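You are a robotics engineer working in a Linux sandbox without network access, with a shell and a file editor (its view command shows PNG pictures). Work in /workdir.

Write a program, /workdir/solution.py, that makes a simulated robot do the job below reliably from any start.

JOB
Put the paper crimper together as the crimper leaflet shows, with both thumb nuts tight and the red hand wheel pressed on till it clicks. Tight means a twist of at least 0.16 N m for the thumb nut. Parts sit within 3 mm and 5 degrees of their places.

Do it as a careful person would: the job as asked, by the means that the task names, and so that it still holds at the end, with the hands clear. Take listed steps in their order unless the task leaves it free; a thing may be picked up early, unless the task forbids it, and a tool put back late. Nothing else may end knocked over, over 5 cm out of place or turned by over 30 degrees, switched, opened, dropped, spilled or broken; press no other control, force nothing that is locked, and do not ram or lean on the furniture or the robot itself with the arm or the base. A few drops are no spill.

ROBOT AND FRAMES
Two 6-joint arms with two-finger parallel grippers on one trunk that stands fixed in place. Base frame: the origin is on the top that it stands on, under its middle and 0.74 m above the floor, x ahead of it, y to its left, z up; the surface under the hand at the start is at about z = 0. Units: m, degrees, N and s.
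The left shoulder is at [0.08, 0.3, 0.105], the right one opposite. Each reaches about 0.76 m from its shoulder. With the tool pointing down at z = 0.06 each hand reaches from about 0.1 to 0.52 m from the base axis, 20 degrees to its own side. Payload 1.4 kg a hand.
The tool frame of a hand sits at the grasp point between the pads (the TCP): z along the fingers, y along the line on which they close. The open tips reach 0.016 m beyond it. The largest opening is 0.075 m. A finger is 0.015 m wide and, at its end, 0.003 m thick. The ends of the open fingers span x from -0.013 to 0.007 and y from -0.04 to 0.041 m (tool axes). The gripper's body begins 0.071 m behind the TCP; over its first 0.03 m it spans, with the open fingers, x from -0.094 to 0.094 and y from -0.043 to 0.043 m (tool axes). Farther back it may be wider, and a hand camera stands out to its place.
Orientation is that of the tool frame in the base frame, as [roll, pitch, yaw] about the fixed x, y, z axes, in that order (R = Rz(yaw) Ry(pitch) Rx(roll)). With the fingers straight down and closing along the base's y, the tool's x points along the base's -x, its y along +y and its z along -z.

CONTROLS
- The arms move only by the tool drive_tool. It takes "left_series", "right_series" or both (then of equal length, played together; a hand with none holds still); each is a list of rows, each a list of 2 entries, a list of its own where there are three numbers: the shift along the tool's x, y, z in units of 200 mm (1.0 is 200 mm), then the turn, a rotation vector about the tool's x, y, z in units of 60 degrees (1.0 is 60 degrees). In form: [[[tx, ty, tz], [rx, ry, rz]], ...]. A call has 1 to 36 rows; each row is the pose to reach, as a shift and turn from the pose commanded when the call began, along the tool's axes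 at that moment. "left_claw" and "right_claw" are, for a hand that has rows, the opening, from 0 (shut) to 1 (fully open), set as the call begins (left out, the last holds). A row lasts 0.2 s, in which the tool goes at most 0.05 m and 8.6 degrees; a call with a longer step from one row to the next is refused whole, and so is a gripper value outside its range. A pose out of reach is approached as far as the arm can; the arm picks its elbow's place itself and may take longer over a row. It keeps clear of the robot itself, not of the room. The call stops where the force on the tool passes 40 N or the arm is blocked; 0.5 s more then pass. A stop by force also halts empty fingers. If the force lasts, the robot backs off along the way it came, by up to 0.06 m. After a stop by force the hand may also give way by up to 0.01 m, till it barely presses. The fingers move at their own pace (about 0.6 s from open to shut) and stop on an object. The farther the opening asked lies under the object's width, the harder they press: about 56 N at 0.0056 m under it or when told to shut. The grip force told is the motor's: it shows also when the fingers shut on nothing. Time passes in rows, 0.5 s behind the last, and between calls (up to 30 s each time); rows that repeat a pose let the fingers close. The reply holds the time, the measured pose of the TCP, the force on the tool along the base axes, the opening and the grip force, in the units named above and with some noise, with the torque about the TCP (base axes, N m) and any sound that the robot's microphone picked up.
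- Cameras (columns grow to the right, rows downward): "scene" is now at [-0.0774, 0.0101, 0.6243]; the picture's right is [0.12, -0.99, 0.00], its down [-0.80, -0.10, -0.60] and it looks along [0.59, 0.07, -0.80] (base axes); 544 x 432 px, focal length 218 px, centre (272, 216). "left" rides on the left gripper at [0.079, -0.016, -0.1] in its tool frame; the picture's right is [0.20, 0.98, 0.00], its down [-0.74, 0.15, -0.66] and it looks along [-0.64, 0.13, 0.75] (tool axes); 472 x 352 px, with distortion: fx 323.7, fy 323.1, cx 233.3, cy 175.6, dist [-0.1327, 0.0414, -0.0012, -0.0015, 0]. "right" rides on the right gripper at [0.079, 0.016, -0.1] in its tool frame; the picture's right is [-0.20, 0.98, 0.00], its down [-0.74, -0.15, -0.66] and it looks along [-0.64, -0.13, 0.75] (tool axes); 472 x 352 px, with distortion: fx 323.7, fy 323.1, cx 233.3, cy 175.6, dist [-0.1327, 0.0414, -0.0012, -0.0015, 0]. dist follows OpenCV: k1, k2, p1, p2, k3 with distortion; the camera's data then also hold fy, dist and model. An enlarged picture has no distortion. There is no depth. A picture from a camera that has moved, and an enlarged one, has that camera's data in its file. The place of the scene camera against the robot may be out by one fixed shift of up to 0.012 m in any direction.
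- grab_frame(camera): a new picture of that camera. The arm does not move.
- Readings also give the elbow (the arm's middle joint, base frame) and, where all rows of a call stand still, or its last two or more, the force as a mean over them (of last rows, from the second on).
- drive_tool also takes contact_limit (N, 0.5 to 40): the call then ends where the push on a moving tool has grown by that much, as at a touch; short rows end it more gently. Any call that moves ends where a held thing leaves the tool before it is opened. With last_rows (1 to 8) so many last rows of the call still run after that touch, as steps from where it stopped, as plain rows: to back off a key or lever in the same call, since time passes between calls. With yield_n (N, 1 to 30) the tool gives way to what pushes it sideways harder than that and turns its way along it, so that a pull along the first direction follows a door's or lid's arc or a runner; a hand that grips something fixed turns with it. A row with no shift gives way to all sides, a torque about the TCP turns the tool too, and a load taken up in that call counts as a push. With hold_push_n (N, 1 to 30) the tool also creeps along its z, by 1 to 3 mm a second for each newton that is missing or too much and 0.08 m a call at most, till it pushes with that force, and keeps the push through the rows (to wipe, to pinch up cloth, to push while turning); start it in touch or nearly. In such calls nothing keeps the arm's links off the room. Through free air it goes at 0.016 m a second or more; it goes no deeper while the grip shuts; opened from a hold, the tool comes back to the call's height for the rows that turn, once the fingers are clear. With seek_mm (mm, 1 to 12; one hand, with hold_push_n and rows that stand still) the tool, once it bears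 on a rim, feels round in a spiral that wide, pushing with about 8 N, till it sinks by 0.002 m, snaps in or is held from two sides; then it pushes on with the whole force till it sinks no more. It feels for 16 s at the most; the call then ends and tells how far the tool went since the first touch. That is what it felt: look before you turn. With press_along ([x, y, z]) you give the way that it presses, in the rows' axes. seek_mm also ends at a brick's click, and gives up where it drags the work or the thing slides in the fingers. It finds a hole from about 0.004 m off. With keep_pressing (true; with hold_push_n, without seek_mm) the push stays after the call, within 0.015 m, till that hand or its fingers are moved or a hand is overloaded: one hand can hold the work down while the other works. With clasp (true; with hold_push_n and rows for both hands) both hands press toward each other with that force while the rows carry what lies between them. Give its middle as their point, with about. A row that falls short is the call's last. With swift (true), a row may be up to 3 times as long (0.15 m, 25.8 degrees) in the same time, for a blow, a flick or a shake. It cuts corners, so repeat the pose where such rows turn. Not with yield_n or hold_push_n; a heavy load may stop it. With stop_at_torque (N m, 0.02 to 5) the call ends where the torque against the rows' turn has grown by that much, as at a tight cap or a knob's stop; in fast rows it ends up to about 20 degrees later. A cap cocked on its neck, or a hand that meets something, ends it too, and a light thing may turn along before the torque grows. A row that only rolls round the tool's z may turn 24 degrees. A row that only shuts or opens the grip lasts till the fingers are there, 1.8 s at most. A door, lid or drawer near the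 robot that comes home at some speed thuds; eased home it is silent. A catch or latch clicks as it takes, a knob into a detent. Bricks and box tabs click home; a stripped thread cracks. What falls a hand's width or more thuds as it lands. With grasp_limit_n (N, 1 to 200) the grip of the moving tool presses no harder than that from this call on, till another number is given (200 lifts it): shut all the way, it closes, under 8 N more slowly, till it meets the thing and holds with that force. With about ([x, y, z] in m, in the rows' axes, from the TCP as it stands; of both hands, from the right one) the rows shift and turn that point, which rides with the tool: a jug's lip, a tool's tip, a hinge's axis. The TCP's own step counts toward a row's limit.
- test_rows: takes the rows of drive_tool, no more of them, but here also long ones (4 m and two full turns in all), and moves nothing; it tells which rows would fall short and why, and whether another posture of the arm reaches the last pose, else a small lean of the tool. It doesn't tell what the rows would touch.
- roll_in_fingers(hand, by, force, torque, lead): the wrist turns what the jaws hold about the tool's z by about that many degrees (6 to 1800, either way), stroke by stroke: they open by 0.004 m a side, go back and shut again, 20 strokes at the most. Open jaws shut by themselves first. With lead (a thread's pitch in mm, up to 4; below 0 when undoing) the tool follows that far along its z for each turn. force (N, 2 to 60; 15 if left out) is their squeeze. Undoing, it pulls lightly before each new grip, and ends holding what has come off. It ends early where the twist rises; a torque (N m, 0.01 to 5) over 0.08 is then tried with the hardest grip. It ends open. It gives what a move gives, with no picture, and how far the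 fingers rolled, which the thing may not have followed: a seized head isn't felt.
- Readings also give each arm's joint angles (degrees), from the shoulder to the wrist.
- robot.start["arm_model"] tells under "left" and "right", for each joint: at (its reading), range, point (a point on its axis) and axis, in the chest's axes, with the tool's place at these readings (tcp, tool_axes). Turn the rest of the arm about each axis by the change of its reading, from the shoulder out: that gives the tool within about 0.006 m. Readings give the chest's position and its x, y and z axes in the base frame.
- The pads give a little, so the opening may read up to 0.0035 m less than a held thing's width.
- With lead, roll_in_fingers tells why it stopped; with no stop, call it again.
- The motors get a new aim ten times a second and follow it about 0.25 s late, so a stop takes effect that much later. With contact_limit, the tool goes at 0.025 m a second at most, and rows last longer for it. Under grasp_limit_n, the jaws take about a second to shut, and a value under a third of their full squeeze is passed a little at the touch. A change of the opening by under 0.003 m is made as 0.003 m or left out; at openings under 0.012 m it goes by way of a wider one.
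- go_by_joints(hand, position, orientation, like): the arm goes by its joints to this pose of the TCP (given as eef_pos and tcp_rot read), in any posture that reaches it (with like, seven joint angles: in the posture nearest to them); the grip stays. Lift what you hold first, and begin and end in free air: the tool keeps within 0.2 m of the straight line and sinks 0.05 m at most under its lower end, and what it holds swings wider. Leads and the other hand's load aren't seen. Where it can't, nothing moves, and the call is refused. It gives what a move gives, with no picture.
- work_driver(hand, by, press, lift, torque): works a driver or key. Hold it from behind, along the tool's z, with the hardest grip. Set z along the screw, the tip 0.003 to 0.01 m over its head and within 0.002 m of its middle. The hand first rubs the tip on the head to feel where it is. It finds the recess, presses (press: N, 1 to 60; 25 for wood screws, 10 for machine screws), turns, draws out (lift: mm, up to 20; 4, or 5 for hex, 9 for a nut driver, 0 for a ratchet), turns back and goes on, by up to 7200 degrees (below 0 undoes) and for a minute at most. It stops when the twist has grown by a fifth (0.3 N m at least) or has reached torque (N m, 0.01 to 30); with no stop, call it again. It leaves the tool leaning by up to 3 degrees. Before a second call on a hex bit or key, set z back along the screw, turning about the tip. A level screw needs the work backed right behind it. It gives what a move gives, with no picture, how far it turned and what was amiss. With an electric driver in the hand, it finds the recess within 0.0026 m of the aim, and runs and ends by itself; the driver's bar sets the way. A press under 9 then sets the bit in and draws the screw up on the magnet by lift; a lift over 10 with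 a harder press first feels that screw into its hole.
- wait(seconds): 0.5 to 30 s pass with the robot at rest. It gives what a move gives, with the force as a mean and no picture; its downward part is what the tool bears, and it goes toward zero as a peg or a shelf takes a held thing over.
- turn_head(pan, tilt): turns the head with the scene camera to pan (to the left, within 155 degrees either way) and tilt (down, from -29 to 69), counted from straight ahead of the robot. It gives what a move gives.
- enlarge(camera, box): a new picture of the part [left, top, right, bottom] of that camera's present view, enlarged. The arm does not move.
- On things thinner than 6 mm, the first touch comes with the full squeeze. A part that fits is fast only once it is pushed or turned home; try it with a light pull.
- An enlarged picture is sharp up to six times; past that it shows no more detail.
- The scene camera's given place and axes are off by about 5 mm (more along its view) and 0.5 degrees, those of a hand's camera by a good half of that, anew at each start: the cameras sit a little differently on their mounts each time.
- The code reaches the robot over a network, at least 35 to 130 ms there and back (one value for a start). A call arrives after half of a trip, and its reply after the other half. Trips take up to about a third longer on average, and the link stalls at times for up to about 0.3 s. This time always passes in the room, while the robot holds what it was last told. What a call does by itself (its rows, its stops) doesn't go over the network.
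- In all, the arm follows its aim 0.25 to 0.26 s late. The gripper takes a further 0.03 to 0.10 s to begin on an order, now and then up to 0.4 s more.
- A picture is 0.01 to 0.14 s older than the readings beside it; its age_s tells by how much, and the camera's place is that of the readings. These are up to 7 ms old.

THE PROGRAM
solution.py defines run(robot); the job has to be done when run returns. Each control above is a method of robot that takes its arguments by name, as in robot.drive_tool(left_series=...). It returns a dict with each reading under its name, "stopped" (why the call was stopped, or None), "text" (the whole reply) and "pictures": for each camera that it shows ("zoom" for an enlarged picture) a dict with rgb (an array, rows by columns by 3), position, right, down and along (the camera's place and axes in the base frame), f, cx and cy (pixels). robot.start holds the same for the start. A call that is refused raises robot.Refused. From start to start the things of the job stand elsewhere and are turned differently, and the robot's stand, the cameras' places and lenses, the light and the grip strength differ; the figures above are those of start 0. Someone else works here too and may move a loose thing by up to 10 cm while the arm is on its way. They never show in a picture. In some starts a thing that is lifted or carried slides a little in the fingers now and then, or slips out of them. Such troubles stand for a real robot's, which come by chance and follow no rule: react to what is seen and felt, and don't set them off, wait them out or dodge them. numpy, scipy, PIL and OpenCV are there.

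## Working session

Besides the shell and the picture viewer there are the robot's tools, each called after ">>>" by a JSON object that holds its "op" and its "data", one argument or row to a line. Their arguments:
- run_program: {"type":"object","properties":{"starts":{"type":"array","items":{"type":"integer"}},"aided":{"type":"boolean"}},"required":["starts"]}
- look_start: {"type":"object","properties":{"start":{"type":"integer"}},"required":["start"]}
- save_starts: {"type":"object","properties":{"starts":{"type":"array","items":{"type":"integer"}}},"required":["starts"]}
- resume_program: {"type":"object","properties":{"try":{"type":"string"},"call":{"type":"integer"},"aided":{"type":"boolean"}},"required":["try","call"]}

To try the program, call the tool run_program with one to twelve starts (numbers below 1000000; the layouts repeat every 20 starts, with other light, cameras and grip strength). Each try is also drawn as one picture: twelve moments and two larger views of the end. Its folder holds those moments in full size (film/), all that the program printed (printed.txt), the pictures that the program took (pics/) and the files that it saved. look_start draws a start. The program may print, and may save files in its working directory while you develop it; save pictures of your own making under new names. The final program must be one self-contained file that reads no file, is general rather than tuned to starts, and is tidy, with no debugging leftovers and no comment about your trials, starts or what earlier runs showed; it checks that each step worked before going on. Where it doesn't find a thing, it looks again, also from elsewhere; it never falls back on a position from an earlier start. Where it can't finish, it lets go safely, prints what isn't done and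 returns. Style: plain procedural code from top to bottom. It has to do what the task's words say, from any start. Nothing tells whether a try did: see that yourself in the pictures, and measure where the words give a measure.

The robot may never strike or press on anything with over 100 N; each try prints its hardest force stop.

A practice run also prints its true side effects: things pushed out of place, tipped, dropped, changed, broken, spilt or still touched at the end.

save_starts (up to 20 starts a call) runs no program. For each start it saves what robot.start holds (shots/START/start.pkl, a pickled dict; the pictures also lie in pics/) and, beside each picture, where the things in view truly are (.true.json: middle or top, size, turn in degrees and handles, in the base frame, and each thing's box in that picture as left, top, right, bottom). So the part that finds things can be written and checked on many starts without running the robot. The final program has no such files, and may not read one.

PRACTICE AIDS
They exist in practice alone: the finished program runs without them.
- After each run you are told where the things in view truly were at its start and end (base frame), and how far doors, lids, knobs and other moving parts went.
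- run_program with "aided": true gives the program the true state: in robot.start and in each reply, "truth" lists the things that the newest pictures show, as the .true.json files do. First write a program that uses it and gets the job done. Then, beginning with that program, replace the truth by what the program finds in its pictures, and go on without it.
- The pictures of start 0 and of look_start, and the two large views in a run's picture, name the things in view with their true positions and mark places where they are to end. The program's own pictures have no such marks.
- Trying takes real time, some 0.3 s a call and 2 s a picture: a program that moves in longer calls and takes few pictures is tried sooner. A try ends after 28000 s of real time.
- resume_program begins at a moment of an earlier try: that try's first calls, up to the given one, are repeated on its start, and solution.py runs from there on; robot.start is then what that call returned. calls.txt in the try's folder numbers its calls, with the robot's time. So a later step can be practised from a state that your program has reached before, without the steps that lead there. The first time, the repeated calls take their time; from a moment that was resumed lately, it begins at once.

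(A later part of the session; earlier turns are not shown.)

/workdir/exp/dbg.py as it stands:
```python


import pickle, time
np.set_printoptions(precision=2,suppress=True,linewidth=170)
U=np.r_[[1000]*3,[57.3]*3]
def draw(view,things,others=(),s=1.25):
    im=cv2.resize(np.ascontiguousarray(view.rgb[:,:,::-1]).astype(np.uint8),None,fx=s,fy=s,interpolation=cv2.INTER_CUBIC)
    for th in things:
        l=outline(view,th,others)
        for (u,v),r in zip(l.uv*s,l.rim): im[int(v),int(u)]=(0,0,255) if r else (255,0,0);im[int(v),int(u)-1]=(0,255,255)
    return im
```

>>> {"op": "run_program", "data": {
  "starts": [1,4,10,12,13,15,18]
}}

```text
start 1: the program ran to its end; ended at 28 s after 21 calls; force stops 0; side effects: none; picture: runs/009_start1/film.png
truly, at the start (base frame, m): driving roller middle [0.265, 0.19, 0.024], turned 11.0 degrees; idler roller middle [0.327, 0.196, 0.024], turned -5.0 degrees; pressure block middle [0.309, -0.119, 0.022], turned 137.0 degrees; pressure block middle [0.223, -0.131, 0.023], turned -177.0 degrees; bridge plate middle [0.363, -0.186, 0.023], turned -90.0 degrees; thumb nut middle [0.429, -0.119, 0.017], turned 165.0 degrees; thumb nut middle [0.393, -0.008, 0.017], turned 139.0 degrees; hand wheel middle [0.404, 0.186, 0.03], turned -180.0 degrees; crimper leaflet middle [0.579, -0.055, 0.133], turned -89.0 degrees; crimper stand middle [0.305, 0.0, 0.064], turned -90.0 degrees; crimper project board middle [0.337, 0.0, 0.014], turned -90.0 degrees; purple scrapbook album middle [0.617, 0.575, 0.048], turned -95.0 degrees; grey scrapbook album middle [0.617, 0.575, 0.016], turned -87.0 degrees; red twine spool middle [0.677, -0.53, 0.04], turned 90.0 degrees; green twine spool middle [0.637,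 -0.61, 0.04], turned 90.0 degrees
truly, at the end (base frame, m): driving roller middle [0.265, 0.19, 0.024], turned 11.0 degrees; idler roller middle [0.327, 0.196, 0.024], turned -5.0 degrees; pressure block middle [0.309, -0.119, 0.022], turned 137.0 degrees; pressure block middle [0.223, -0.131, 0.023], turned -177.0 degrees; bridge plate middle [0.363, -0.186, 0.023], turned -90.0 degrees; thumb nut middle [0.429, -0.119, 0.017], turned 165.0 degrees; thumb nut middle [0.393, -0.008, 0.017], turned 139.0 degrees; hand wheel middle [0.404, 0.186, 0.03], turned -180.0 degrees; purple scrapbook album middle [0.617, 0.575, 0.048], turned -95.0 degrees; grey scrapbook album middle [0.617, 0.575, 0.016], turned -87.0 degrees; green twine spool middle [0.637, -0.61, 0.04], turned 90.0 degrees; red twine spool middle [0.677, -0.53, 0.04], turned 90.0 degrees; crimper stand middle [0.305, 0.0, 0.064], turned -90.0 degrees; crimper project board middle [0.337, 0.0, 0.014], turned -90.0 degrees
True
True
True
57.48916506767273
drivin [-40.45 200.24  22.99] tilt 0 0.88
idler  [ 19.51 194.97  27.18] tilt 1 0.89
bridge plate NOT FOUND
hand w [ 96.07 185.04  33.25] tilt 0 1.00
pressure block NOT FOUND
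pressure block NOT FOUND
thumb  [137.7  273.65  23.78] tilt 69 0.62
thumb nut NOT FOUND

start 4: the program ran to its end; ended at 28 s after 20 calls; force stops 0; side effects: none; picture: runs/009_start4/film.png
truly, at the start (base frame, m): driving roller middle [0.265, 0.19, 0.024], turned 11.0 degrees; idler roller middle [0.327, 0.196, 0.024], turned -5.0 degrees; pressure block middle [0.202, -0.122, 0.013], turned 131.0 degrees; pressure block middle [0.246, -0.201, 0.024], turned -144.0 degrees; bridge plate middle [0.363, -0.186, 0.023], turned -90.0 degrees; thumb nut middle [0.446, 0.046, 0.017], turned -80.0 degrees; thumb nut middle [0.434, -0.156, 0.017], turned -99.0 degrees; hand wheel middle [0.404, 0.186, 0.03], turned -180.0 degrees; crimper leaflet middle [0.584, 0.051, 0.133], turned -92.0 degrees; crimper stand middle [0.305, 0.0, 0.064], turned -90.0 degrees; crimper project board middle [0.337, 0.0, 0.014], turned -90.0 degrees; purple scrapbook album middle [0.617, 0.575, 0.048], turned -95.0 degrees; grey scrapbook album middle [0.617, 0.575, 0.016], turned -87.0 degrees; red twine spool middle [0.677, -0.53, 0.04], turned 90.0 degrees; green twine spool middle [0.637, -0.61, 0.04], turned 90.0 degrees
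truly, at the end (base frame, m): driving roller middle [0.265, 0.19, 0.024], turned 11.0 degrees; idler roller middle [0.327, 0.196, 0.024], turned -5.0 degrees; pressure block middle [0.202, -0.122, 0.013], turned 131.0 degrees; pressure block middle [0.246, -0.201, 0.024], turned -144.0 degrees; bridge plate middle [0.363, -0.186, 0.023], turned -90.0 degrees; thumb nut middle [0.446, 0.046, 0.017], turned -80.0 degrees; thumb nut middle [0.434, -0.156, 0.017], turned -99.0 degrees; hand wheel middle [0.404, 0.186, 0.03], turned -180.0 degrees; purple scrapbook album middle [0.617, 0.575, 0.048], turned -95.0 degrees; grey scrapbook album middle [0.617, 0.575, 0.016], turned -87.0 degrees; green twine spool middle [0.637, -0.61, 0.04], turned 90.0 degrees; red twine spool middle [0.677, -0.53, 0.04], turned 90.0 degrees; crimper stand middle [0.305, 0.0, 0.064], turned -90.0 degrees
True
True
True
69.92615723609924
drivin [-40.21 200.29  22.95] tilt 0 0.88
idler  [ 18.32 194.27  29.29] tilt 1 0.86
bridge [  62.91 -189.4    16.08] tilt 1 1.00
hand w [ 95.43 184.73  33.99] tilt 0 1.00
pressu [ -58.62 -200.94   29.87] tilt 4 0.99
pressu [-102.49 -122.41   18.24] tilt 0 0.98
thumb nut NOT FOUND
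thumb  [ 87.65 180.7   22.52] tilt 98 0.61

start 10: the program ran to its end; ended at 29 s after 20 calls; force stops 0; side effects: none; picture: runs/009_start10/film.png
truly, at the start (base frame, m): driving roller middle [0.265, 0.09, 0.024], turned 11.0 degrees; idler roller middle [0.327, 0.096, 0.024], turned -6.0 degrees; pressure block middle [0.191, -0.22, 0.012], turned 65.0 degrees; pressure block middle [0.284, -0.283, 0.022], turned 152.0 degrees; bridge plate middle [0.363, -0.286, 0.023], turned -90.0 degrees; thumb nut middle [0.379, -0.103, 0.017], turned 48.0 degrees; thumb nut middle [0.416, -0.166, 0.017], turned -134.0 degrees; hand wheel middle [0.404, 0.086, 0.03], turned -180.0 degrees; crimper leaflet middle [0.583, -0.176, 0.133], turned -89.0 degrees; crimper project board middle [0.337, -0.1, 0.014], turned -90.0 degrees; crimper stand middle [0.305, -0.1, 0.064], turned -90.0 degrees; purple scrapbook album middle [0.617, 0.475, 0.048], turned -95.0 degrees; grey scrapbook album middle [0.617, 0.475, 0.016], turned -87.0 degrees; red twine spool middle [0.677, -0.63, 0.04], turned 90.0 degrees
truly, at the end (base frame, m): driving roller middle [0.265, 0.09, 0.024], turned 11.0 degrees; idler roller middle [0.327, 0.096, 0.024], turned -6.0 degrees; pressure block middle [0.191, -0.22, 0.012], turned 65.0 degrees; pressure block middle [0.284, -0.283, 0.022], turned 152.0 degrees; bridge plate middle [0.363, -0.286, 0.023], turned -90.0 degrees; thumb nut middle [0.379, -0.103, 0.017], turned 48.0 degrees; thumb nut middle [0.416, -0.166, 0.017], turned -134.0 degrees; hand wheel middle [0.404, 0.086, 0.03], turned -180.0 degrees; crimper stand middle [0.305, -0.1, 0.064], turned -90.0 degrees; crimper project board middle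 [0.337, -0.1, 0.014], turned -90.0 degrees; purple scrapbook album middle [0.617, 0.475, 0.048], turned -95.0 degrees; grey scrapbook album middle [0.617, 0.475, 0.016], turned -87.0 degrees; crimper leaflet middle [0.583, -0.176, 0.133], turned -89.0 degrees
True
True
True
60.230501890182495
driving roller NOT FOUND
idler roller NOT FOUND
bridge [  59.15 -186.72   21.3 ] tilt 1 1.00
hand wheel NOT FOUND
pressu [-119.24 -117.94   18.81] tilt 39 0.99
pressu [ -18.68 -178.67   28.04] tilt 39 0.99
thumb  [72.1  -0.96 24.47] tilt 80 0.82
thumb  [109.74 -64.24  22.09] tilt 77 0.92

start 12: the program ran to its end; ended at 27 s after 20 calls; force stops 0; side effects: none; picture: runs/009_start12/film.png
truly, at the start (base frame, m): driving roller middle [0.265, 0.19, 0.024], turned 10.0 degrees; idler roller middle [0.327, 0.196, 0.024], turned -8.0 degrees; pressure block middle [0.192, -0.113, 0.007], turned -172.0 degrees; pressure block middle [0.18, 0.037, 0.007], turned -176.0 degrees; bridge plate middle [0.363, -0.186, 0.023], turned -90.0 degrees; thumb nut middle [0.445, -0.035, 0.017], turned -111.0 degrees; hand wheel middle [0.404, 0.186, 0.03], turned -180.0 degrees; crimper stand middle [0.305, 0.0, 0.064], turned -90.0 degrees; crimper project board middle [0.337, 0.0, 0.014], turned -90.0 degrees; crimper leaflet middle [0.58, 0.012, 0.133], turned -90.0 degrees; purple scrapbook album middle [0.617, 0.575, 0.048], turned -95.0 degrees; grey scrapbook album middle [0.617, 0.575, 0.016], turned -87.0 degrees; red twine spool middle [0.677, -0.53, 0.04], turned 90.0 degrees; green twine spool middle [0.637, -0.61, 0.04], turned 90.0 degrees
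truly, at the end (base frame, m): driving roller middle [0.265, 0.19, 0.024], turned 10.0 degrees; idler roller middle [0.327, 0.196, 0.024], turned -8.0 degrees; pressure block middle [0.192, -0.113, 0.007], turned -172.0 degrees; pressure block middle [0.18, 0.037, 0.007], turned -176.0 degrees; bridge plate middle [0.363, -0.186, 0.023], turned -90.0 degrees; thumb nut middle [0.445, -0.035, 0.017], turned -111.0 degrees; hand wheel middle [0.404, 0.186, 0.03], turned -180.0 degrees; purple scrapbook album middle [0.617, 0.575, 0.048], turned -95.0 degrees; grey scrapbook album middle [0.617, 0.575, 0.016], turned -87.0 degrees; green twine spool middle [0.637, -0.61, 0.04], turned 90.0 degrees; red twine spool middle [0.677, -0.53, 0.04], turned 90.0 degrees; crimper stand middle [0.305, 0.0, 0.064], turned -90.0 degrees; crimper project board middle [0.337, 0.0, 0.014], turned -90.0 degrees
True
True
True
65.35432648658752
drivin [-41.62 199.69  24.54] tilt 0 0.81
idler  [ 17.26 193.5   30.79] tilt 1 0.86
bridge [  63.43 -189.37   15.51] tilt 2 1.00
hand w [ 98.87 186.2   28.6 ] tilt 0 0.98
pressu [-121.18 -113.3     7.34] tilt 90 1.00
pressure block NOT FOUND
thumb nut NOT FOUND
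thumb nut NOT FOUND

start 13: the program ran to its end; ended at 96 s after 56 calls; force stops 0; side effects: none; picture: runs/009_start13/film.png
truly, at the start (base frame, m): driving roller middle [0.215, 0.19, 0.024], turned 9.0 degrees; idler roller middle [0.277, 0.196, 0.024], turned -7.0 degrees; pressure block middle [0.174, 0.108, 0.023], turned -19.0 degrees; pressure block middle [0.25, -0.12, 0.022], turned -29.0 degrees; bridge plate middle [0.313, -0.186, 0.023], turned -90.0 degrees; thumb nut middle [0.371, -0.206, 0.017], turned -14.0 degrees; thumb nut middle [0.391, -0.164, 0.017], turned 177.0 degrees; hand wheel middle [0.354, 0.186, 0.03], turned -180.0 degrees; crimper leaflet middle [0.533, -0.01, 0.133], turned -88.0 degrees; crimper project board middle [0.287, 0.0, 0.014], turned -90.0 degrees; purple scrapbook album middle [0.567, 0.575, 0.048], turned -95.0 degrees; crimper stand middle [0.255, 0.0, 0.064], turned -90.0 degrees; red twine spool middle [0.627, -0.53, 0.04], turned 90.0 degrees; grey scrapbook album middle [0.567, 0.575, 0.016], turned -87.0 degrees; green twine spool middle [0.587, -0.61, 0.04], turned 90.0 degrees
truly, at the end (base frame, m): driving roller middle [0.215, 0.19, 0.024], turned 9.0 degrees; idler roller middle [0.277, 0.196, 0.024], turned -7.0 degrees; pressure block middle [0.174, 0.108, 0.023], turned -19.0 degrees; pressure block middle [0.25, -0.12, 0.022], turned -29.0 degrees; bridge plate middle [0.313, -0.186, 0.023], turned -90.0 degrees; thumb nut middle [0.371, -0.206, 0.017], turned -14.0 degrees; thumb nut middle [0.391, -0.164, 0.017], turned 177.0 degrees; hand wheel middle [0.354, 0.186, 0.03], turned -180.0 degrees; crimper stand middle [0.255, 0.0, 0.064], turned -90.0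 degrees; crimper project board middle [0.287, 0.0, 0.014], turned -90.0 degrees; crimper leaflet middle [0.533, -0.01, 0.133], turned -88.0 degrees; purple scrapbook album middle [0.567, 0.575, 0.048], turned -95.0 degrees; grey scrapbook album middle [0.567, 0.575, 0.016], turned -87.0 degrees
True
True
True
61.158061504364014
drivin [-40.05 200.88  21.33] tilt 1 0.91
idler  [ 21.02 195.94  23.97] tilt 0 0.89
bridge [  61.98 -189.04   16.81] tilt 1 1.00
hand w [ 94.91 184.56  34.83] tilt 0 1.00
pressu [-80.91 108.24  29.03] tilt 0 0.99
pressu [  -3.31 -116.18   28.25] tilt 39 1.00
thumb  [ 114.6  -204.09   22.27] tilt 76 0.92
thumb nut NOT FOUND
0 [-41.8   -3.31 -21.81 -15.79  31.75 -14.11]
1 [ 3.26 -3.29 36.43 38.41 -1.33  4.36]
2 [ -2.75 -33.76 -80.07 -37.74  -0.64  -2.9 ]
3 [ 4.61  0.48  3.4  -5.41 -3.08 -0.18]
4 [ 0.2   7.1  26.33 17.68 -5.55  1.14]
5 [-0.27 -1.57 -8.31 -5.85  2.86 -8.68]

start 15: the program ran to its end; ended at 28 s after 21 calls; force stops 0; side effects: none; picture: runs/009_start15/film.png
truly, at the start (base frame, m): driving roller middle [0.265, 0.19, 0.024], turned 11.0 degrees; idler roller middle [0.327, 0.196, 0.024], turned -5.0 degrees; pressure block middle [0.269, -0.218, 0.026], turned 24.0 degrees; pressure block middle [0.182, -0.12, 0.007], turned -150.0 degrees; bridge plate middle [0.363, -0.186, 0.023], turned -90.0 degrees; thumb nut middle [0.398, -0.083, 0.017], turned -2.0 degrees; thumb nut middle [0.455, -0.023, 0.017], turned 1.0 degrees; hand wheel middle [0.404, 0.186, 0.03], turned -180.0 degrees; crimper stand middle [0.305, 0.0, 0.064], turned -90.0 degrees; crimper project board middle [0.337, 0.0, 0.014], turned -90.0 degrees; crimper leaflet middle [0.577, 0.0, 0.133], turned -90.0 degrees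; purple scrapbook album middle [0.617, 0.575, 0.048], turned -95.0 degrees; grey scrapbook album middle [0.617, 0.575, 0.016], turned -87.0 degrees; red twine spool middle [0.677, -0.53, 0.04], turned 90.0 degrees; green twine spool middle [0.637, -0.61, 0.04], turned 90.0 degrees
truly, at the end (base frame, m): driving roller middle [0.265, 0.19, 0.024], turned 11.0 degrees; idler roller middle [0.327, 0.196, 0.024], turned -5.0 degrees; pressure block middle [0.269, -0.218, 0.026], turned 24.0 degrees; pressure block middle [0.182, -0.12, 0.007], turned -150.0 degrees; bridge plate middle [0.363, -0.186, 0.023], turned -90.0 degrees; thumb nut middle [0.398, -0.083, 0.017], turned -2.0 degrees; thumb nut middle [0.455, -0.023, 0.017], turned 1.0 degrees; hand wheel middle [0.404, 0.186, 0.03], turned -180.0 degrees; purple scrapbook album middle [0.617, 0.575, 0.048], turned -95.0 degrees; grey scrapbook album middle [0.617, 0.575, 0.016], turned -87.0 degrees; green twine spool middle [0.637, -0.61, 0.04], turned 90.0 degrees; red twine spool middle [0.677, -0.53, 0.04], turned 90.0 degrees; crimper stand middle [0.305, 0.0, 0.064], turned -90.0 degrees; crimper project board middle [0.337, 0.0, 0.014], turned -90.0 degrees
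True
True
True
66.35789036750793
drivin [-38.74 200.64  22.37] tilt 1 0.89
idler  [ 20.9  195.74  24.63] tilt 0 0.91
bridge plate NOT FOUND
hand w [ 95.03 184.79  34.47] tilt 0 1.00
pressure block NOT FOUND
pressure block NOT FOUND
thumb  [ 90.68 183.6   23.24] tilt 86 0.68
thumb nut NOT FOUND

start 18: the program ran to its end; ended at 25 s after 17 calls; force stops 0; side effects: none; picture: runs/009_start18/film.png
truly, at the start (base frame, m): driving roller middle [0.265, 0.24, 0.024], turned 12.0 degrees; idler roller middle [0.327, 0.246, 0.024], turned -4.0 degrees; pressure block middle [0.269, -0.096, 0.024], turned -90.0 degrees; pressure block middle [0.269, -0.162, 0.024], turned -90.0 degrees; bridge plate middle [0.363, -0.136, 0.023], turned -90.0 degrees; thumb nut middle [0.442, -0.015, 0.017], turned 46.0 degrees; thumb nut middle [0.382, -0.013, 0.017], turned -51.0 degrees; hand wheel middle [0.404, 0.236, 0.03], turned -180.0 degrees; crimper stand middle [0.305, 0.05, 0.064], turned -90.0 degrees; crimper project board middle [0.337, 0.05, 0.014], turned -90.0 degrees; crimper leaflet middle [0.577, 0.05, 0.133], turned -90.0 degrees; red twine spool middle [0.677, -0.48, 0.04], turned 90.0 degrees; green twine spool middle [0.637, -0.56, 0.04], turned 90.0 degrees; purple scrapbook album middle [0.617, 0.625, 0.048], turned -95.0 degrees; grey scrapbook album middle [0.617, 0.625, 0.016], turned -87.0 degrees
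truly, at the end (base frame, m): driving roller middle [0.265, 0.24, 0.024], turned 12.0 degrees; idler roller middle [0.327, 0.246, 0.024], turned -4.0 degrees; pressure block middle [0.269, -0.096, 0.024], turned -90.0 degrees; pressure block middle [0.269, -0.162, 0.024], turned -90.0 degrees; bridge plate middle [0.363, -0.136, 0.023], turned -90.0 degrees; thumb nut middle [0.442, -0.015, 0.017], turned 46.0 degrees; thumb nut middle [0.382, -0.013, 0.017], turned -51.0 degrees; hand wheel middle [0.404, 0.236, 0.03], turned -180.0 degrees; crimper stand middle [0.305, 0.05, 0.064], turned -90.0 degrees; green twine spool middle [0.637, -0.56, 0.04], turned 90.0 degrees; crimper project board middle [0.337, 0.05, 0.014], turned -90.0 degrees; purple scrapbook album middle [0.617, 0.625, 0.048], turned -95.0 degrees; grey scrapbook album middle [0.617, 0.625, 0.016], turned -87.0 degrees; red twine spool middle [0.677, -0.48, 0.04], turned 90.0 degrees
True
True
True
52.09162759780884
drivin [-39.91 199.74  24.59] tilt 0 0.84
idler  [ 21.48 195.93  23.77] tilt 0 0.87
bridge plate NOT FOUND
hand w [ 94.59 183.96  35.02] tilt 0 1.00
pressure block NOT FOUND
pressure block NOT FOUND
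thumb  [ 87.15 183.47  23.5 ] tilt 91 0.62
thumb  [-45.84 159.33  22.19] tilt 72 0.69
```

```bash
cd /workdir && ls && wc -l src/*.py && cat mk.sh && cat src/0*.py src/10_geom.py src/20_shapes.py
```

```text
__pycache__
exp
mk.sh
pics
runs
shots
solution.py
src
start0
tools
view
   81 src/10_geom.py
  140 src/20_shapes.py
   60 src/25_parts.py
  179 src/30_see.py
   62 src/40_kin.py
  176 src/50_arm.py
  109 src/55_look.py
  101 src/60_find.py
  107 src/65_plan.py
 1015 total
#!/bin/bash
cd /workdir; if [ -z "$1" ]; then cat src/*.py > solution.py; else cat src/*.py exp/dbg.py exp/$1.py > solution.py; fi; python3 -m py_compile solution.py && python3 -m pyflakes solution.py 2>/dev/null | head
from types import SimpleNamespace as Record

import cv2
import numpy as np
from scipy.spatial import ConvexHull
from scipy.spatial.transform import Rotation

MM = 0.001
DEG = np.pi / 180
X, Y, Z = np.eye(3)


# ---------------------------------------------------------------- poses, as 4 x 4 matrices

def pose(place=(0, 0, 0), axes=np.eye(3)):
    T = np.eye(4)
    T[:3, :3], T[:3, 3] = axes, place
    return T


def unit(v):
    return np.asarray(v, float) / np.maximum(np.linalg.norm(v, axis=-1, keepdims=True), 1e-12)


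def spin(vector):
    return cv2.Rodrigues(np.asarray(vector, float))[0]


def turn(axis, degrees):
    return spin(degrees * DEG * unit(axis))


def rotvec(axes):
    return Rotation.from_matrix(axes).as_rotvec()


def angle(a, b):
    return np.arccos(np.clip(unit(a) @ unit(b), -1, 1)) / DEG


def inverse(T):
    return pose(-T[:3, :3].T @ T[:3, 3], T[:3, :3].T)


def carry(T, points):
    return np.asarray(points) @ T[:3, :3].T + T[:3, 3]


def shifted(T, by):
    return pose(T[:3, 3] + by, T[:3, :3])


def gap(A, B):
    """Shift and turn, along the outer frame's axes, that lead from pose A to pose B."""
    return np.r_[B[:3, 3] - A[:3, 3], rotvec(B[:3, :3] @ A[:3, :3].T)]


def stepped(T, step):
    return pose(T[:3, 3] + step[:3], spin(step[3:]) @ T[:3, :3])


def own_gap(A, B):
    """The same, along A's own axes."""
    return gap(np.eye(4), inverse(A) @ B)


def own_step(T, step):
    return T @ pose(step[:3], spin(step[3:]))


def frame(T, parent=None):
    """A pose that pictures can correct, possibly riding on another one."""
    return Record(pose=T, parent=parent)


def world(node):
    return node.pose if node.parent is None else world(node.parent) @ node.pose


def rides_on(node, other):
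    return node is not None and (node is other or rides_on(node.parent, other))


# ---------------------------------------------------------------- shapes made of convex solids (sizes in mm)

TEAL, GREEN, WARM, PALE, BRASS, RED, DARK = range(7)


def ring(radius, x=0.0, y=0.0, sides=32):
    a = np.arange(sides) * 2 * np.pi / sides
    return np.c_[x + radius * np.cos(a), y + radius * np.sin(a)]


def prism(outline, low, high):
    return np.array([[x, y, z] for z in (low, high) for x, y in outline]) * MM


def box(x0, x1, y0, y1, low, high):
    return prism([(x0, y0), (x1, y0), (x1, y1), (x0, y1)], low, high)


def axle(radius, y0, y1):
    return prism(ring(radius), y0, y1)[:, [0, 2, 1]]


def hole(radius, x, y, z):
    """Edge points of a hole's rim in a level face at height z, which looks away from z = 0."""
    out = np.c_[ring(1, sides=24), np.zeros(24)]
    normal = np.sign(z) * Z - 0.02 * out
    return np.c_[(np.array([x, y, z]) + radius * out) * MM, np.cross(Z, out), normal, normal, -out]


def edges_of(corners, spacing):
    """Points on a solid's edges: place, direction, the two faces' normals and the way out."""
    hull, rows = ConvexHull(corners), []
    for i, (face, others) in enumerate(zip(hull.simplices, hull.neighbors)):
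        for k, j in enumerate(others):
            n1, n2 = hull.equations[i, :3], hull.equations[j, :3]
            if j > i and n1 @ n2 < 0.9999:
                a, b = corners[np.delete(face, k)]
                count = max(1, int(np.linalg.norm(b - a) / spacing))
                places = a + np.outer(np.arange(count) + 0.5, b - a) / count
                rows.append(np.c_[places, np.tile(np.r_[unit(b - a), n1, n2, unit(n1 + n2)], (count, 1))])
    return np.vstack(rows)


def shape(tint, solids, spacing, holes=()):
    """The solids' planes, bounding balls and those edge points that no other of the solids covers."""
    planes = [np.unique(ConvexHull(s).equations.round(8), axis=0) for s in solids]
    edges = list(holes)
    for i, solid in enumerate(solids):
        e = edges_of(solid, spacing * MM)
        for p in planes[:i] + planes[i + 1:]:
            e = e[(e[:, :3] @ p[:, :3].T + p[:, 3]).max(1) > 1e-5]
        edges.append(e)
    balls = [(s.mean(0), np.linalg.norm(s - s.mean(0), axis=1).max()) for s in solids]
    edges, corners = np.vstack(edges), np.vstack(solids)
    probes = np.vstack([corners, edges[:, :3]])
    probes = probes[np.unique((probes / (3 * MM)).round(), axis=0, return_index=True)[1]]
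    return Record(tint=tint, planes=planes, balls=balls, edges=edges, corners=corners, probes=probes)


def hidden(points, eye, things):
    """Which of the points the things hide from the eye."""
    out = np.zeros(len(points), bool)
    for form, node in things:
        T = world(node)
        start, rays = carry(inverse(T), eye), (points - eye) @ T[:3, :3]
        ways = unit(rays)
        for p, (middle, radius) in zip(form.planes, form.balls):
            near = ((middle - start) ** 2).sum() - (ways @ (middle - start)) ** 2 < radius ** 2
            if near.any():
                height, rate = p[:, :3] @ start + p[:, 3] + 1e-4, rays[near] @ p[:, :3].T
                t = -height / np.where(np.abs(rate) < 1e-12, 1e-12, rate)
                enter, leave = np.where(rate < 0, t, 0).max(1), np.where(rate >= 0, t, 1).min(1)
                out[near] |= np.maximum(enter, 0) < np.minimum(leave, 1)
    return out


def depth_outside(points, things):
    """How far each point lies outside the nearest solid; below zero inside."""
    out = np.full(len(points), 1.0)
    for form, node in things:
        local = carry(inverse(world(node)), points)
        for p, (middle, radius) in zip(form.planes, form.balls):
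            near = ((local - middle) ** 2).sum(1) < (radius + 0.03) ** 2
            if near.any():
                out[near] = np.minimum(out[near], (local[near] @ p[:, :3].T + p[:, 3]).max(1))
    return out


# ---------------------------------------------------------------- the crimper, about the stand's middle on the table

SIDES = (1, -1)
MAT_TOP, POST_TOP, STUD_TOP = 10, 93, 117.7
STAND = shape(TEAL, [box(-40, 40, -85, 85, MAT_TOP, 22)]
              + [box(x0, x1, 55 * s - 7, 55 * s + 7, 22, top) for s in SIDES
                 for x0, x1, top in ((-23, -5.5, POST_TOP), (-5.5, 5.5, 40), (5.5, 23, POST_TOP))], 2.5)
STUDS = shape(WARM, [prism(ring(3, 17 * s, 55 * s, 16), POST_TOP, STUD_TOP) for s in SIDES], 2)
MAT = shape(GREEN, [box(-93, 156.5, -285, 285, MAT_TOP - 0.5, MAT_TOP)], 8)
RAILS = shape(WARM, [box(-93, 156.5, 273.8 * s, 285 * s, MAT_TOP, 27) for s in SIDES], 10)
PEGS = shape(WARM, [box(x - 7, x + 7, y - 6, y + 6, MAT_TOP, 26.5) for x in (-50, -22) for y in (-146, -212)], 4)
BOARD = shape(WARM, [box(-93, 156.5, -285, 285, 0, MAT_TOP - 0.5)], 100)
TABLE = shape(WARM, [box(-600, 600, -900, 900, -30, 0)], 1000)
LEAFLET = shape(PALE, [np.array([(x, y, z) for x, z in ((170, 0), (310, 265), (370, 0)) for y in (-300, 300)]) * MM], 30)

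ROLLER = [axle(13.3, -47, 47), axle(5, 47, 61)]
IDLER = shape(PALE, ROLLER + [axle(5, -61, -47)], 2)
DRIVER = shape(PALE, ROLLER + [axle(5, -63, -47), axle(8, -67, -63), axle(3.8, -81, -67)], 2)
BLOCK = shape(BRASS, [box(-23, 23, -7, 7, -5, 5), box(-5, 5, -6, 6, -20, -5)], 1.2,
              [hole(3.5, x, 0, z) for x in (-17, 17) for z in (-5, 5)])
PLATE = shape(PALE, [prism(np.vstack([ring(4, 21 * a, 62 * b, 16) for a in SIDES for b in SIDES]), -3, 3)], 2,
              [hole(3.5, 17 * s, 55 * s, z) for s in SIDES for z in (-3, 3)])
NUT = shape(DARK, [prism(ring(12.8, sides=48), -4, 7), prism(ring(6), -7, -4)], 1.5, [hole(3.2, 0, 0, 7)])
WHEEL = shape(RED, [prism(ring(19, sides=48), -10, 10)[:, [0, 2, 1]]], 1.5,
              [hole(4, 0, 0, 10).reshape(-1, 5, 3)[..., [0, 2, 1]].reshape(-1, 15)])


# ---------------------------------------------------------------- the hand, about the TCP

def finger(side):
    """One finger beside its pad's plane, from cross sections: z, x of back and front, inner y, outer y of both."""
    cuts = [(16, -5.8, 5.1, 0, 2.9, 2.9), (3.8, -17, 5.3, 0, 5.1, 0.5), (-9.7, -28.3, 5.1, 0.6, 7.3, 1),
            (-55.4, -69.9, 5.7, 3.6, 25.9, 15)]
    layers = [[(front, inner, z), (front, a, z), (back, inner, z), (back, b, z)] for z, back, front, inner, a, b in cuts]
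    return shape(DARK, [np.array(low + high) * [1, side, 1] * MM for low, high in zip(layers, layers[1:])], 1.5)


def knuckle(side):
    wedge = [(x, y * side, z) for x, z in ((6, -55), (-50, -36), (-94, -53), (-94, -80), (6, -80))
             for y in (2, 27 if z < -50 else 14)]
    return shape(DARK, [np.array(wedge) * MM], 8)


FINGERS = [finger(s) for s in SIDES]
KNUCKLES = [knuckle(s) for s in SIDES]
PALM = shape(DARK, [box(-94, 6, -45, 45, -101, -69), prism(ring(33, -44, 0, 8), -205, -101)], 10)
LENS = shape(DARK, [box(-14, 14, -14, 14, -26, 1.5)], 8)
TRUNK = shape(DARK, [prism(ring(50, sides=8), 0, 40), prism(ring(28, sides=8), 40, 600)]
              + [prism(ring(60, 60, 300 * s, 8), 0, 150) for s in SIDES], 30)
LINK = shape(DARK, [prism(ring(50, sides=8), -45, 305)], 100)cat: 'src/0*.py': No such file or directory
```

```bash
cd /workdir && cat src/25_parts.py src/30_see.py
```

```text
# ---------------------------------------------------------------- the parts and the leaflet's steps

def hand_axes(heading, pitch):
    """Fingers down and the camera looking toward the heading; pitch leans the fingers that way."""
    return turn(Z, heading) @ turn(Y, 180 - pitch)


def grips(heading, width, reaches, floor, best_pitch, cost=0.0):
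    """Tool poses on a part: the tips reach past its middle, but not below the floor (mm)."""
    out = []
    for pitch in range(-40, 81, 5):
        axes = hand_axes(heading, pitch)
        for k, reach in enumerate(reaches):
            tip = reach * axes[:, 2]
            tip[2] = max(tip[2], floor + 5.5 * abs(np.sin(pitch * DEG)))
            out.append(Record(pose=pose((tip - 16 * axes[:, 2]) * MM, axes), width=width * MM,
                              cost=cost + k + ((pitch - best_pitch) / 18) ** 2))
    return out


def make_part(name, form, holds, rests=(), twins=(), round_about=np.zeros(3)):
    """Rests are the further ways in which it can lie, twins the turns that leave it the same."""
    node = frame(np.eye(4))
    return Record(name=name, form=form, frame=node, thing=(form, node), grips=holds, round_about=round_about,
                  rests=[np.eye(3), *rests], twins=[pose(axes=R) for R in (np.eye(3), *twins)],
                  radius=np.linalg.norm(form.corners, axis=1).max(), known=False, placed=False)


def make_parts():
    half_turn, steps = [turn(Z, 180)], range(15, 360, 15)
    roller = grips(90, 27, (8, 4), -8, 25) + grips(-90, 27, (8, 4), -8, 25)
    block = grips(0, 14, (5, 2), -4.2, 12) + grips(90, 46, (5, 3), -4.2, 20, cost=2)
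    wheel = grips(90, 39, (8, 5), -8, 55) + grips(-90, 39, (8, 5), -8, 30)
    return ([make_part("driving roller", DRIVER, roller, round_about=Y),
             make_part("idler roller", IDLER, roller, twins=half_turn, round_about=Y),
             make_part("bridge plate", PLATE, grips(90, 50, (6, 1.5), -6, 20), twins=half_turn),
             make_part("hand wheel", WHEEL, wheel, [turn(X, 90), turn(X, -90)], [turn(Y, a) for a in steps], Y)]
            + [make_part("pressure block", BLOCK, block, [turn(Y, 38), turn(X, 90), turn(X, 180)], half_turn) for _ in SIDES]
            + [make_part("thumb nut", NUT, grips(0, 26, (4, 2), -4, 12), [turn(X, 90)], [turn(Z, a) for a in steps], Z)
               for _ in SIDES])


def step_of(label, name, seat, key, entry, shift, tilt, way=-Z):
    """A part goes along the way to its seat. Over the last mm, the entry, it fits closely, first at the key point."""
    return Record(label=label, name=name, seat=np.array(seat) * MM, key=np.array(key) * MM, entry=entry * MM, way=way,
                  tolerance=spread(shift, tilt), part=None)


def make_steps():
    posts = [("left", 1), ("right", -1)]
    return ([step_of(name, name, (0, 0, z), (0, 0, 0), 105.5 - z, (0.9, 0.45, 1.5), (0.8, 30, 0.7))
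             for name, z in (("driving roller", 45), ("idler roller", 71))]
            + [step_of(side + " pressure block", "pressure block", (0, 55 * s, 98), (17 * s, 0, -5), STUD_TOP - POST_TOP,
                       (0.35, 0.35, 1.5), 1.5) for side, s in posts]
            + [step_of("bridge plate", "bridge plate", (0, 0, 106), (0, 0, -3), STUD_TOP - 103, (0.35, 0.35, 1.5), (0.8, 1.5, 0.3))]
            + [step_of(side + " thumb nut", "thumb nut", (17 * s, 55 * s, 116), (0, 0, -7), STUD_TOP - 109,
                       (0.35, 0.35, 1.5), (1.5, 1.5, 30)) for side, s in posts]
            + [step_of("hand wheel", "hand wheel", (0, -78, 45), (0, 10, 0), 13, (0.35, 1.5, 0.35), (1.5, 10, 1.5), Y)])


# ---------------------------------------------------------------- pictures and fitting shapes to them

CONTRAST = np.array([[0.58, 0.58, 0.58], [1.4, -1.4, 0], [0.8, 0.8, -1.6]], np.float32)


def ramp(x, low, high):
    return np.clip((x - low) / (high - low), 0, 1)


def camera_pose(picture):
    u, _, v = np.linalg.svd(np.c_[picture["right"], picture["down"], picture["along"]])
    return pose(picture["position"], u @ v)


def make_view(picture, node, mat_colour):
    rgb = cv2.GaussianBlur(picture["rgb"].astype(np.float32), (0, 0), 0.8)
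    logs = np.log(rgb + 6)
    chroma = np.dstack([logs[..., 0] - logs[..., 1], logs[..., 2] - logs[..., 1], logs.mean(2)])
    view = Record(rgb=rgb, chroma=chroma, frame=node, f=picture["f"], size=np.array(rgb.shape[1::-1]),
                  centre=np.array([picture["cx"], picture["cy"]], float))
    sort_colours(view, mat_colour)
    return view


def sort_colours(view, mat_colour):
    """Maps of how much each pixel looks like each material, judged against the cutting mat's colour."""
    red, blue, light = np.moveaxis(view.chroma - np.float32(mat_colour), 2, 0)
    warm, teal = ramp(red, 0.07, 0.14), ramp(-red, 0.1, 0.24)
    brass = warm * ramp(-blue - 0.6 * red, 0.1, 0.24)
    crimson = ramp(red + 0.5 * blue, 0.5, 0.68)
    dark = warm * ramp(-light, 0.15, 0.5) * (1 - brass) * (1 - crimson)
    pale = warm * ramp(blue - 0.3 * red, -0.22, -0.14) * ramp(light, -0.5, -0.2) * (1 - crimson)
    view.tints = [teal, (1 - warm) * (1 - teal), warm, pale, brass, crimson, dark]


def pixels(view, points):
    """Where points, given in the camera's frame, appear."""
    return view.centre + view.f * points[..., :2] / np.maximum(points[..., 2:], 1e-3)


def project(view, points):
    return pixels(view, carry(inverse(world(view.frame)), points))


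def in_view(view, uv, margin=0):
    return ((uv > margin) & (uv < view.size - margin)).all(-1)


def sample(image, uv, smooth=cv2.INTER_LINEAR):
    uv = (uv - 0.5).astype(np.float32)
    return cv2.remap(image, uv[..., 0], uv[..., 1], smooth, borderMode=cv2.BORDER_REPLICATE)


def outline(view, thing, others):
    """The thing's visible edge points: in space, in the picture, their outward normals, and which are on its rim."""
    form, node = thing
    camera = world(view.frame)
    T = inverse(camera) @ world(node)
    p = carry(T, form.edges[:, :3])
    along, n1, n2, out = (form.edges[:, k:k + 3] @ T[:3, :3].T for k in (3, 6, 9, 12))
    front1, front2, bend = (n1 * p).sum(1) < 0, (n2 * p).sum(1) < 0, (n1 * n2).sum(1)
    uv = pixels(view, p)
    keep = np.where((bend < 0.9) | (bend > 0.9999), front1 | front2, front1 != front2)
    keep &= (p[:, 2] > 0.02) & in_view(view, uv, 4) & (np.abs((unit(p) * along).sum(1)) < 0.97)
    p, along, out, uv, rim = p[keep], along[keep], out[keep], uv[keep], (front1 != front2)[keep]
    across = unit(np.cross(p, along))
    across *= np.where((across * out).sum(1) < 0, -1, 1)[:, None]
    step = across * p[:, 2:] * 3 / view.f
    eye, others = camera[:3, 3], [other for other in others if other[0] is not form or other[1] is not node]
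    covered = hidden(carry(camera, np.vstack([p - step, p + step]) * 0.985), eye, others).reshape(2, -1).any(0)
    keep = ~covered & ~hidden(carry(camera, p), eye, [thing])
    rim &= ~hidden(carry(camera, 3 * (p + step)), eye, [thing])
    return Record(view=view, thing=thing, points=p[keep], uv=uv[keep], normal=unit(across[keep, :2]), rim=rim[keep])


def picture_motion(line, nodes):
    """How the outline's points move in the picture as each frame steps along and about its own axes."""
    view, p = line.view, line.points
    to_camera = inverse(world(view.frame))
    rates = np.zeros((len(p), 3, 6 * len(nodes)))
    for k, node in enumerate(nodes):
        sign = rides_on(line.thing[1], node) - rides_on(view.frame, node)
        T = to_camera @ world(node)
        for i in range(3):
            rates[:, :, 6 * k + i] = sign * T[:3, i]
            rates[:, :, 6 * k + 3 + i] = sign * np.cross(T[:3, i], p - T[:3, 3])
    depth = p[:, 2, None, None]
    return view.f * (rates[:, :2] - p[:, :2, None] / depth * rates[:, 2:]) / depth


def edge_peaks(line, reach):
    """Along each normal, the places of colour steps and how well each suits the thing."""
    s = np.arange(-reach - 3, reach + 3.01, 0.5)
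    across = line.uv[:, None] + s[None, :, None] * line.normal[:, None]
    sideways = 1.3 * line.normal[:, None, ::-1] * [1, -1]
    colour = sum(sample(line.view.rgb, across + k * sideways, cv2.INTER_CUBIC) for k in (-1, 0, 1)) / 3
    tint = sample(line.view.tints[line.thing[0].tint], across)
    step = np.linalg.norm((colour[:, 6:-4] - colour[:, 4:-6]) @ CONTRAST.T, axis=2)
    a, b, c = step[:, :-2], step[:, 1:-1], step[:, 2:]
    places = s[6:-6] + 0.5 * np.clip(0.5 * (a - c) / np.minimum(a - 2 * b + c, -1e-6), -1, 1)
    strength = np.minimum(b / (colour[:, 6:-6].mean(2) + 25) / 0.12, 1)
    inside, outside = np.maximum(tint[:, :-12], tint[:, 2:-10]), np.minimum(tint[:, 12:], tint[:, 10:-2])
    worth = ((b >= a) & (b > c)) * strength * inside * (1 - 0.6 * outside * line.rim[:, None])
    best = np.argsort(-worth * (1 - 0.3 * np.abs(places) / reach), axis=1)[:, :4]
    return np.take_along_axis(places, best, 1), np.take_along_axis(worth, best, 1)


def spread(shift, tilt):
    """Standard deviations of a frame along (mm) and about (degrees) its own axes."""
    return np.r_[np.broadcast_to(shift, 3) * MM, np.broadcast_to(tilt, 3) * DEG]


def rough_fit(views, things, others, free):
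    """Random search for the poses of the free frames at which the outlines lie on their materials' borders."""
    nodes, scale = [node for node, _ in free], np.concatenate([sd for _, sd in free])
    random = np.random.default_rng(0)
    mean, cover = np.zeros(len(scale)), np.eye(len(scale))
    lines = [outline(view, thing, others) for view in views for thing in things]
    probes = []
    for line in lines:
        k = np.flatnonzero(line.rim)
        k = k[::len(k) // 150 + 1]
        if len(k):
            probes.append((line, k, picture_motion(line, nodes)[k] * scale))
    for count in (4000, 1500, 1000, 700, 500, 500) if probes else ():
        tries = random.multivariate_normal(mean, cover, count)
        score = -0.3 * (tries ** 2).sum(1)
        for line, k, rates in probes:
            uv = line.uv[k] + np.einsum("nij,tj->tni", rates, tries)
            width = np.clip(0.4 * uv.std(0).mean(), 2.5, 0.004 * line.view.f / line.points[:, 2].mean() + 2)
            tint = cv2.GaussianBlur(line.view.tints[line.thing[0].tint], (0, 0), width / 2)
            contrast = sample(tint, uv - width * line.normal[k]) - sample(tint, uv + width * line.normal[k])
            score += (contrast * in_view(line.view, uv)).sum(1)
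        order = np.argsort(-score)[:60]
        weights = 0.93 ** np.arange(60)
        mean, cover = weights @ tries[order] / weights.sum(), 1.3 * np.cov(tries[order].T, aweights=weights) + 0.1 * cover
    for node, step in zip(nodes, (mean * scale).reshape(-1, 6)):
        node.pose = own_step(node.pose, step)


def fit(views, things, others, free, rough=False, rounds=(9, 5, 3)):
    """Corrects the free frames, given as (frame, spread), till the things' edges lie on those in the views."""
    nodes, stiffness = [node for node, _ in free], 1 / np.concatenate([sd for _, sd in free]) ** 2
    before = [node.pose for node in nodes]
    if rough:
        rough_fit(views, things, others, free)
    for reach in rounds:
        lines = [outline(view, thing, others) for view in views for thing in things]
        lines = [line for line in lines if len(line.uv)]
        if not lines:
            return
        places, worth = (np.vstack(x) for x in zip(*(edge_peaks(line, reach) for line in lines)))
        rates = np.vstack([np.einsum("ni,nij->nj", line.normal, picture_motion(line, nodes)) for line in lines])
        noise = np.concatenate([0.8 + 0.4 * MM * line.view.f / line.points[:, 2] for line in lines])
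        moved = np.concatenate([own_gap(T, node.pose) for T, node in zip(before, nodes)])
        step = np.zeros(len(moved))
        for width in np.geomspace(reach / 2, max(reach / 6, 0.8), 7):
            likely = worth * np.exp(-0.5 * ((places - (rates @ step)[:, None]) / width) ** 2)
            total = likely.sum(1) + 1e-9
            weight = total / (total + 0.3) / noise ** 2
            target = (likely * places).sum(1) / total
            normal = rates.T @ (rates * weight[:, None]) + np.diag(stiffness)
            step = np.linalg.solve(normal, rates.T @ (weight * target) - stiffness * moved)
        for node, part in zip(nodes, step.reshape(-1, 6)):
            node.pose = own_step(node.pose, part)


def support(views, thing, others):
    """The share of the thing's rim that the views bear out, and the number of rim points in sight."""
    found = []
    for view in views:
        line = outline(view, thing, others)
        if line.rim.any():
            slack = 1.2 + 0.5 * MM * view.f / line.points[:, 2:]
            places, worth = edge_peaks(line, 5)
            found += list(np.minimum((worth * (np.abs(places) < slack)).max(1) / 0.35, 1)[line.rim])
    return (np.mean(found) if found else 0.0), len(found)
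```

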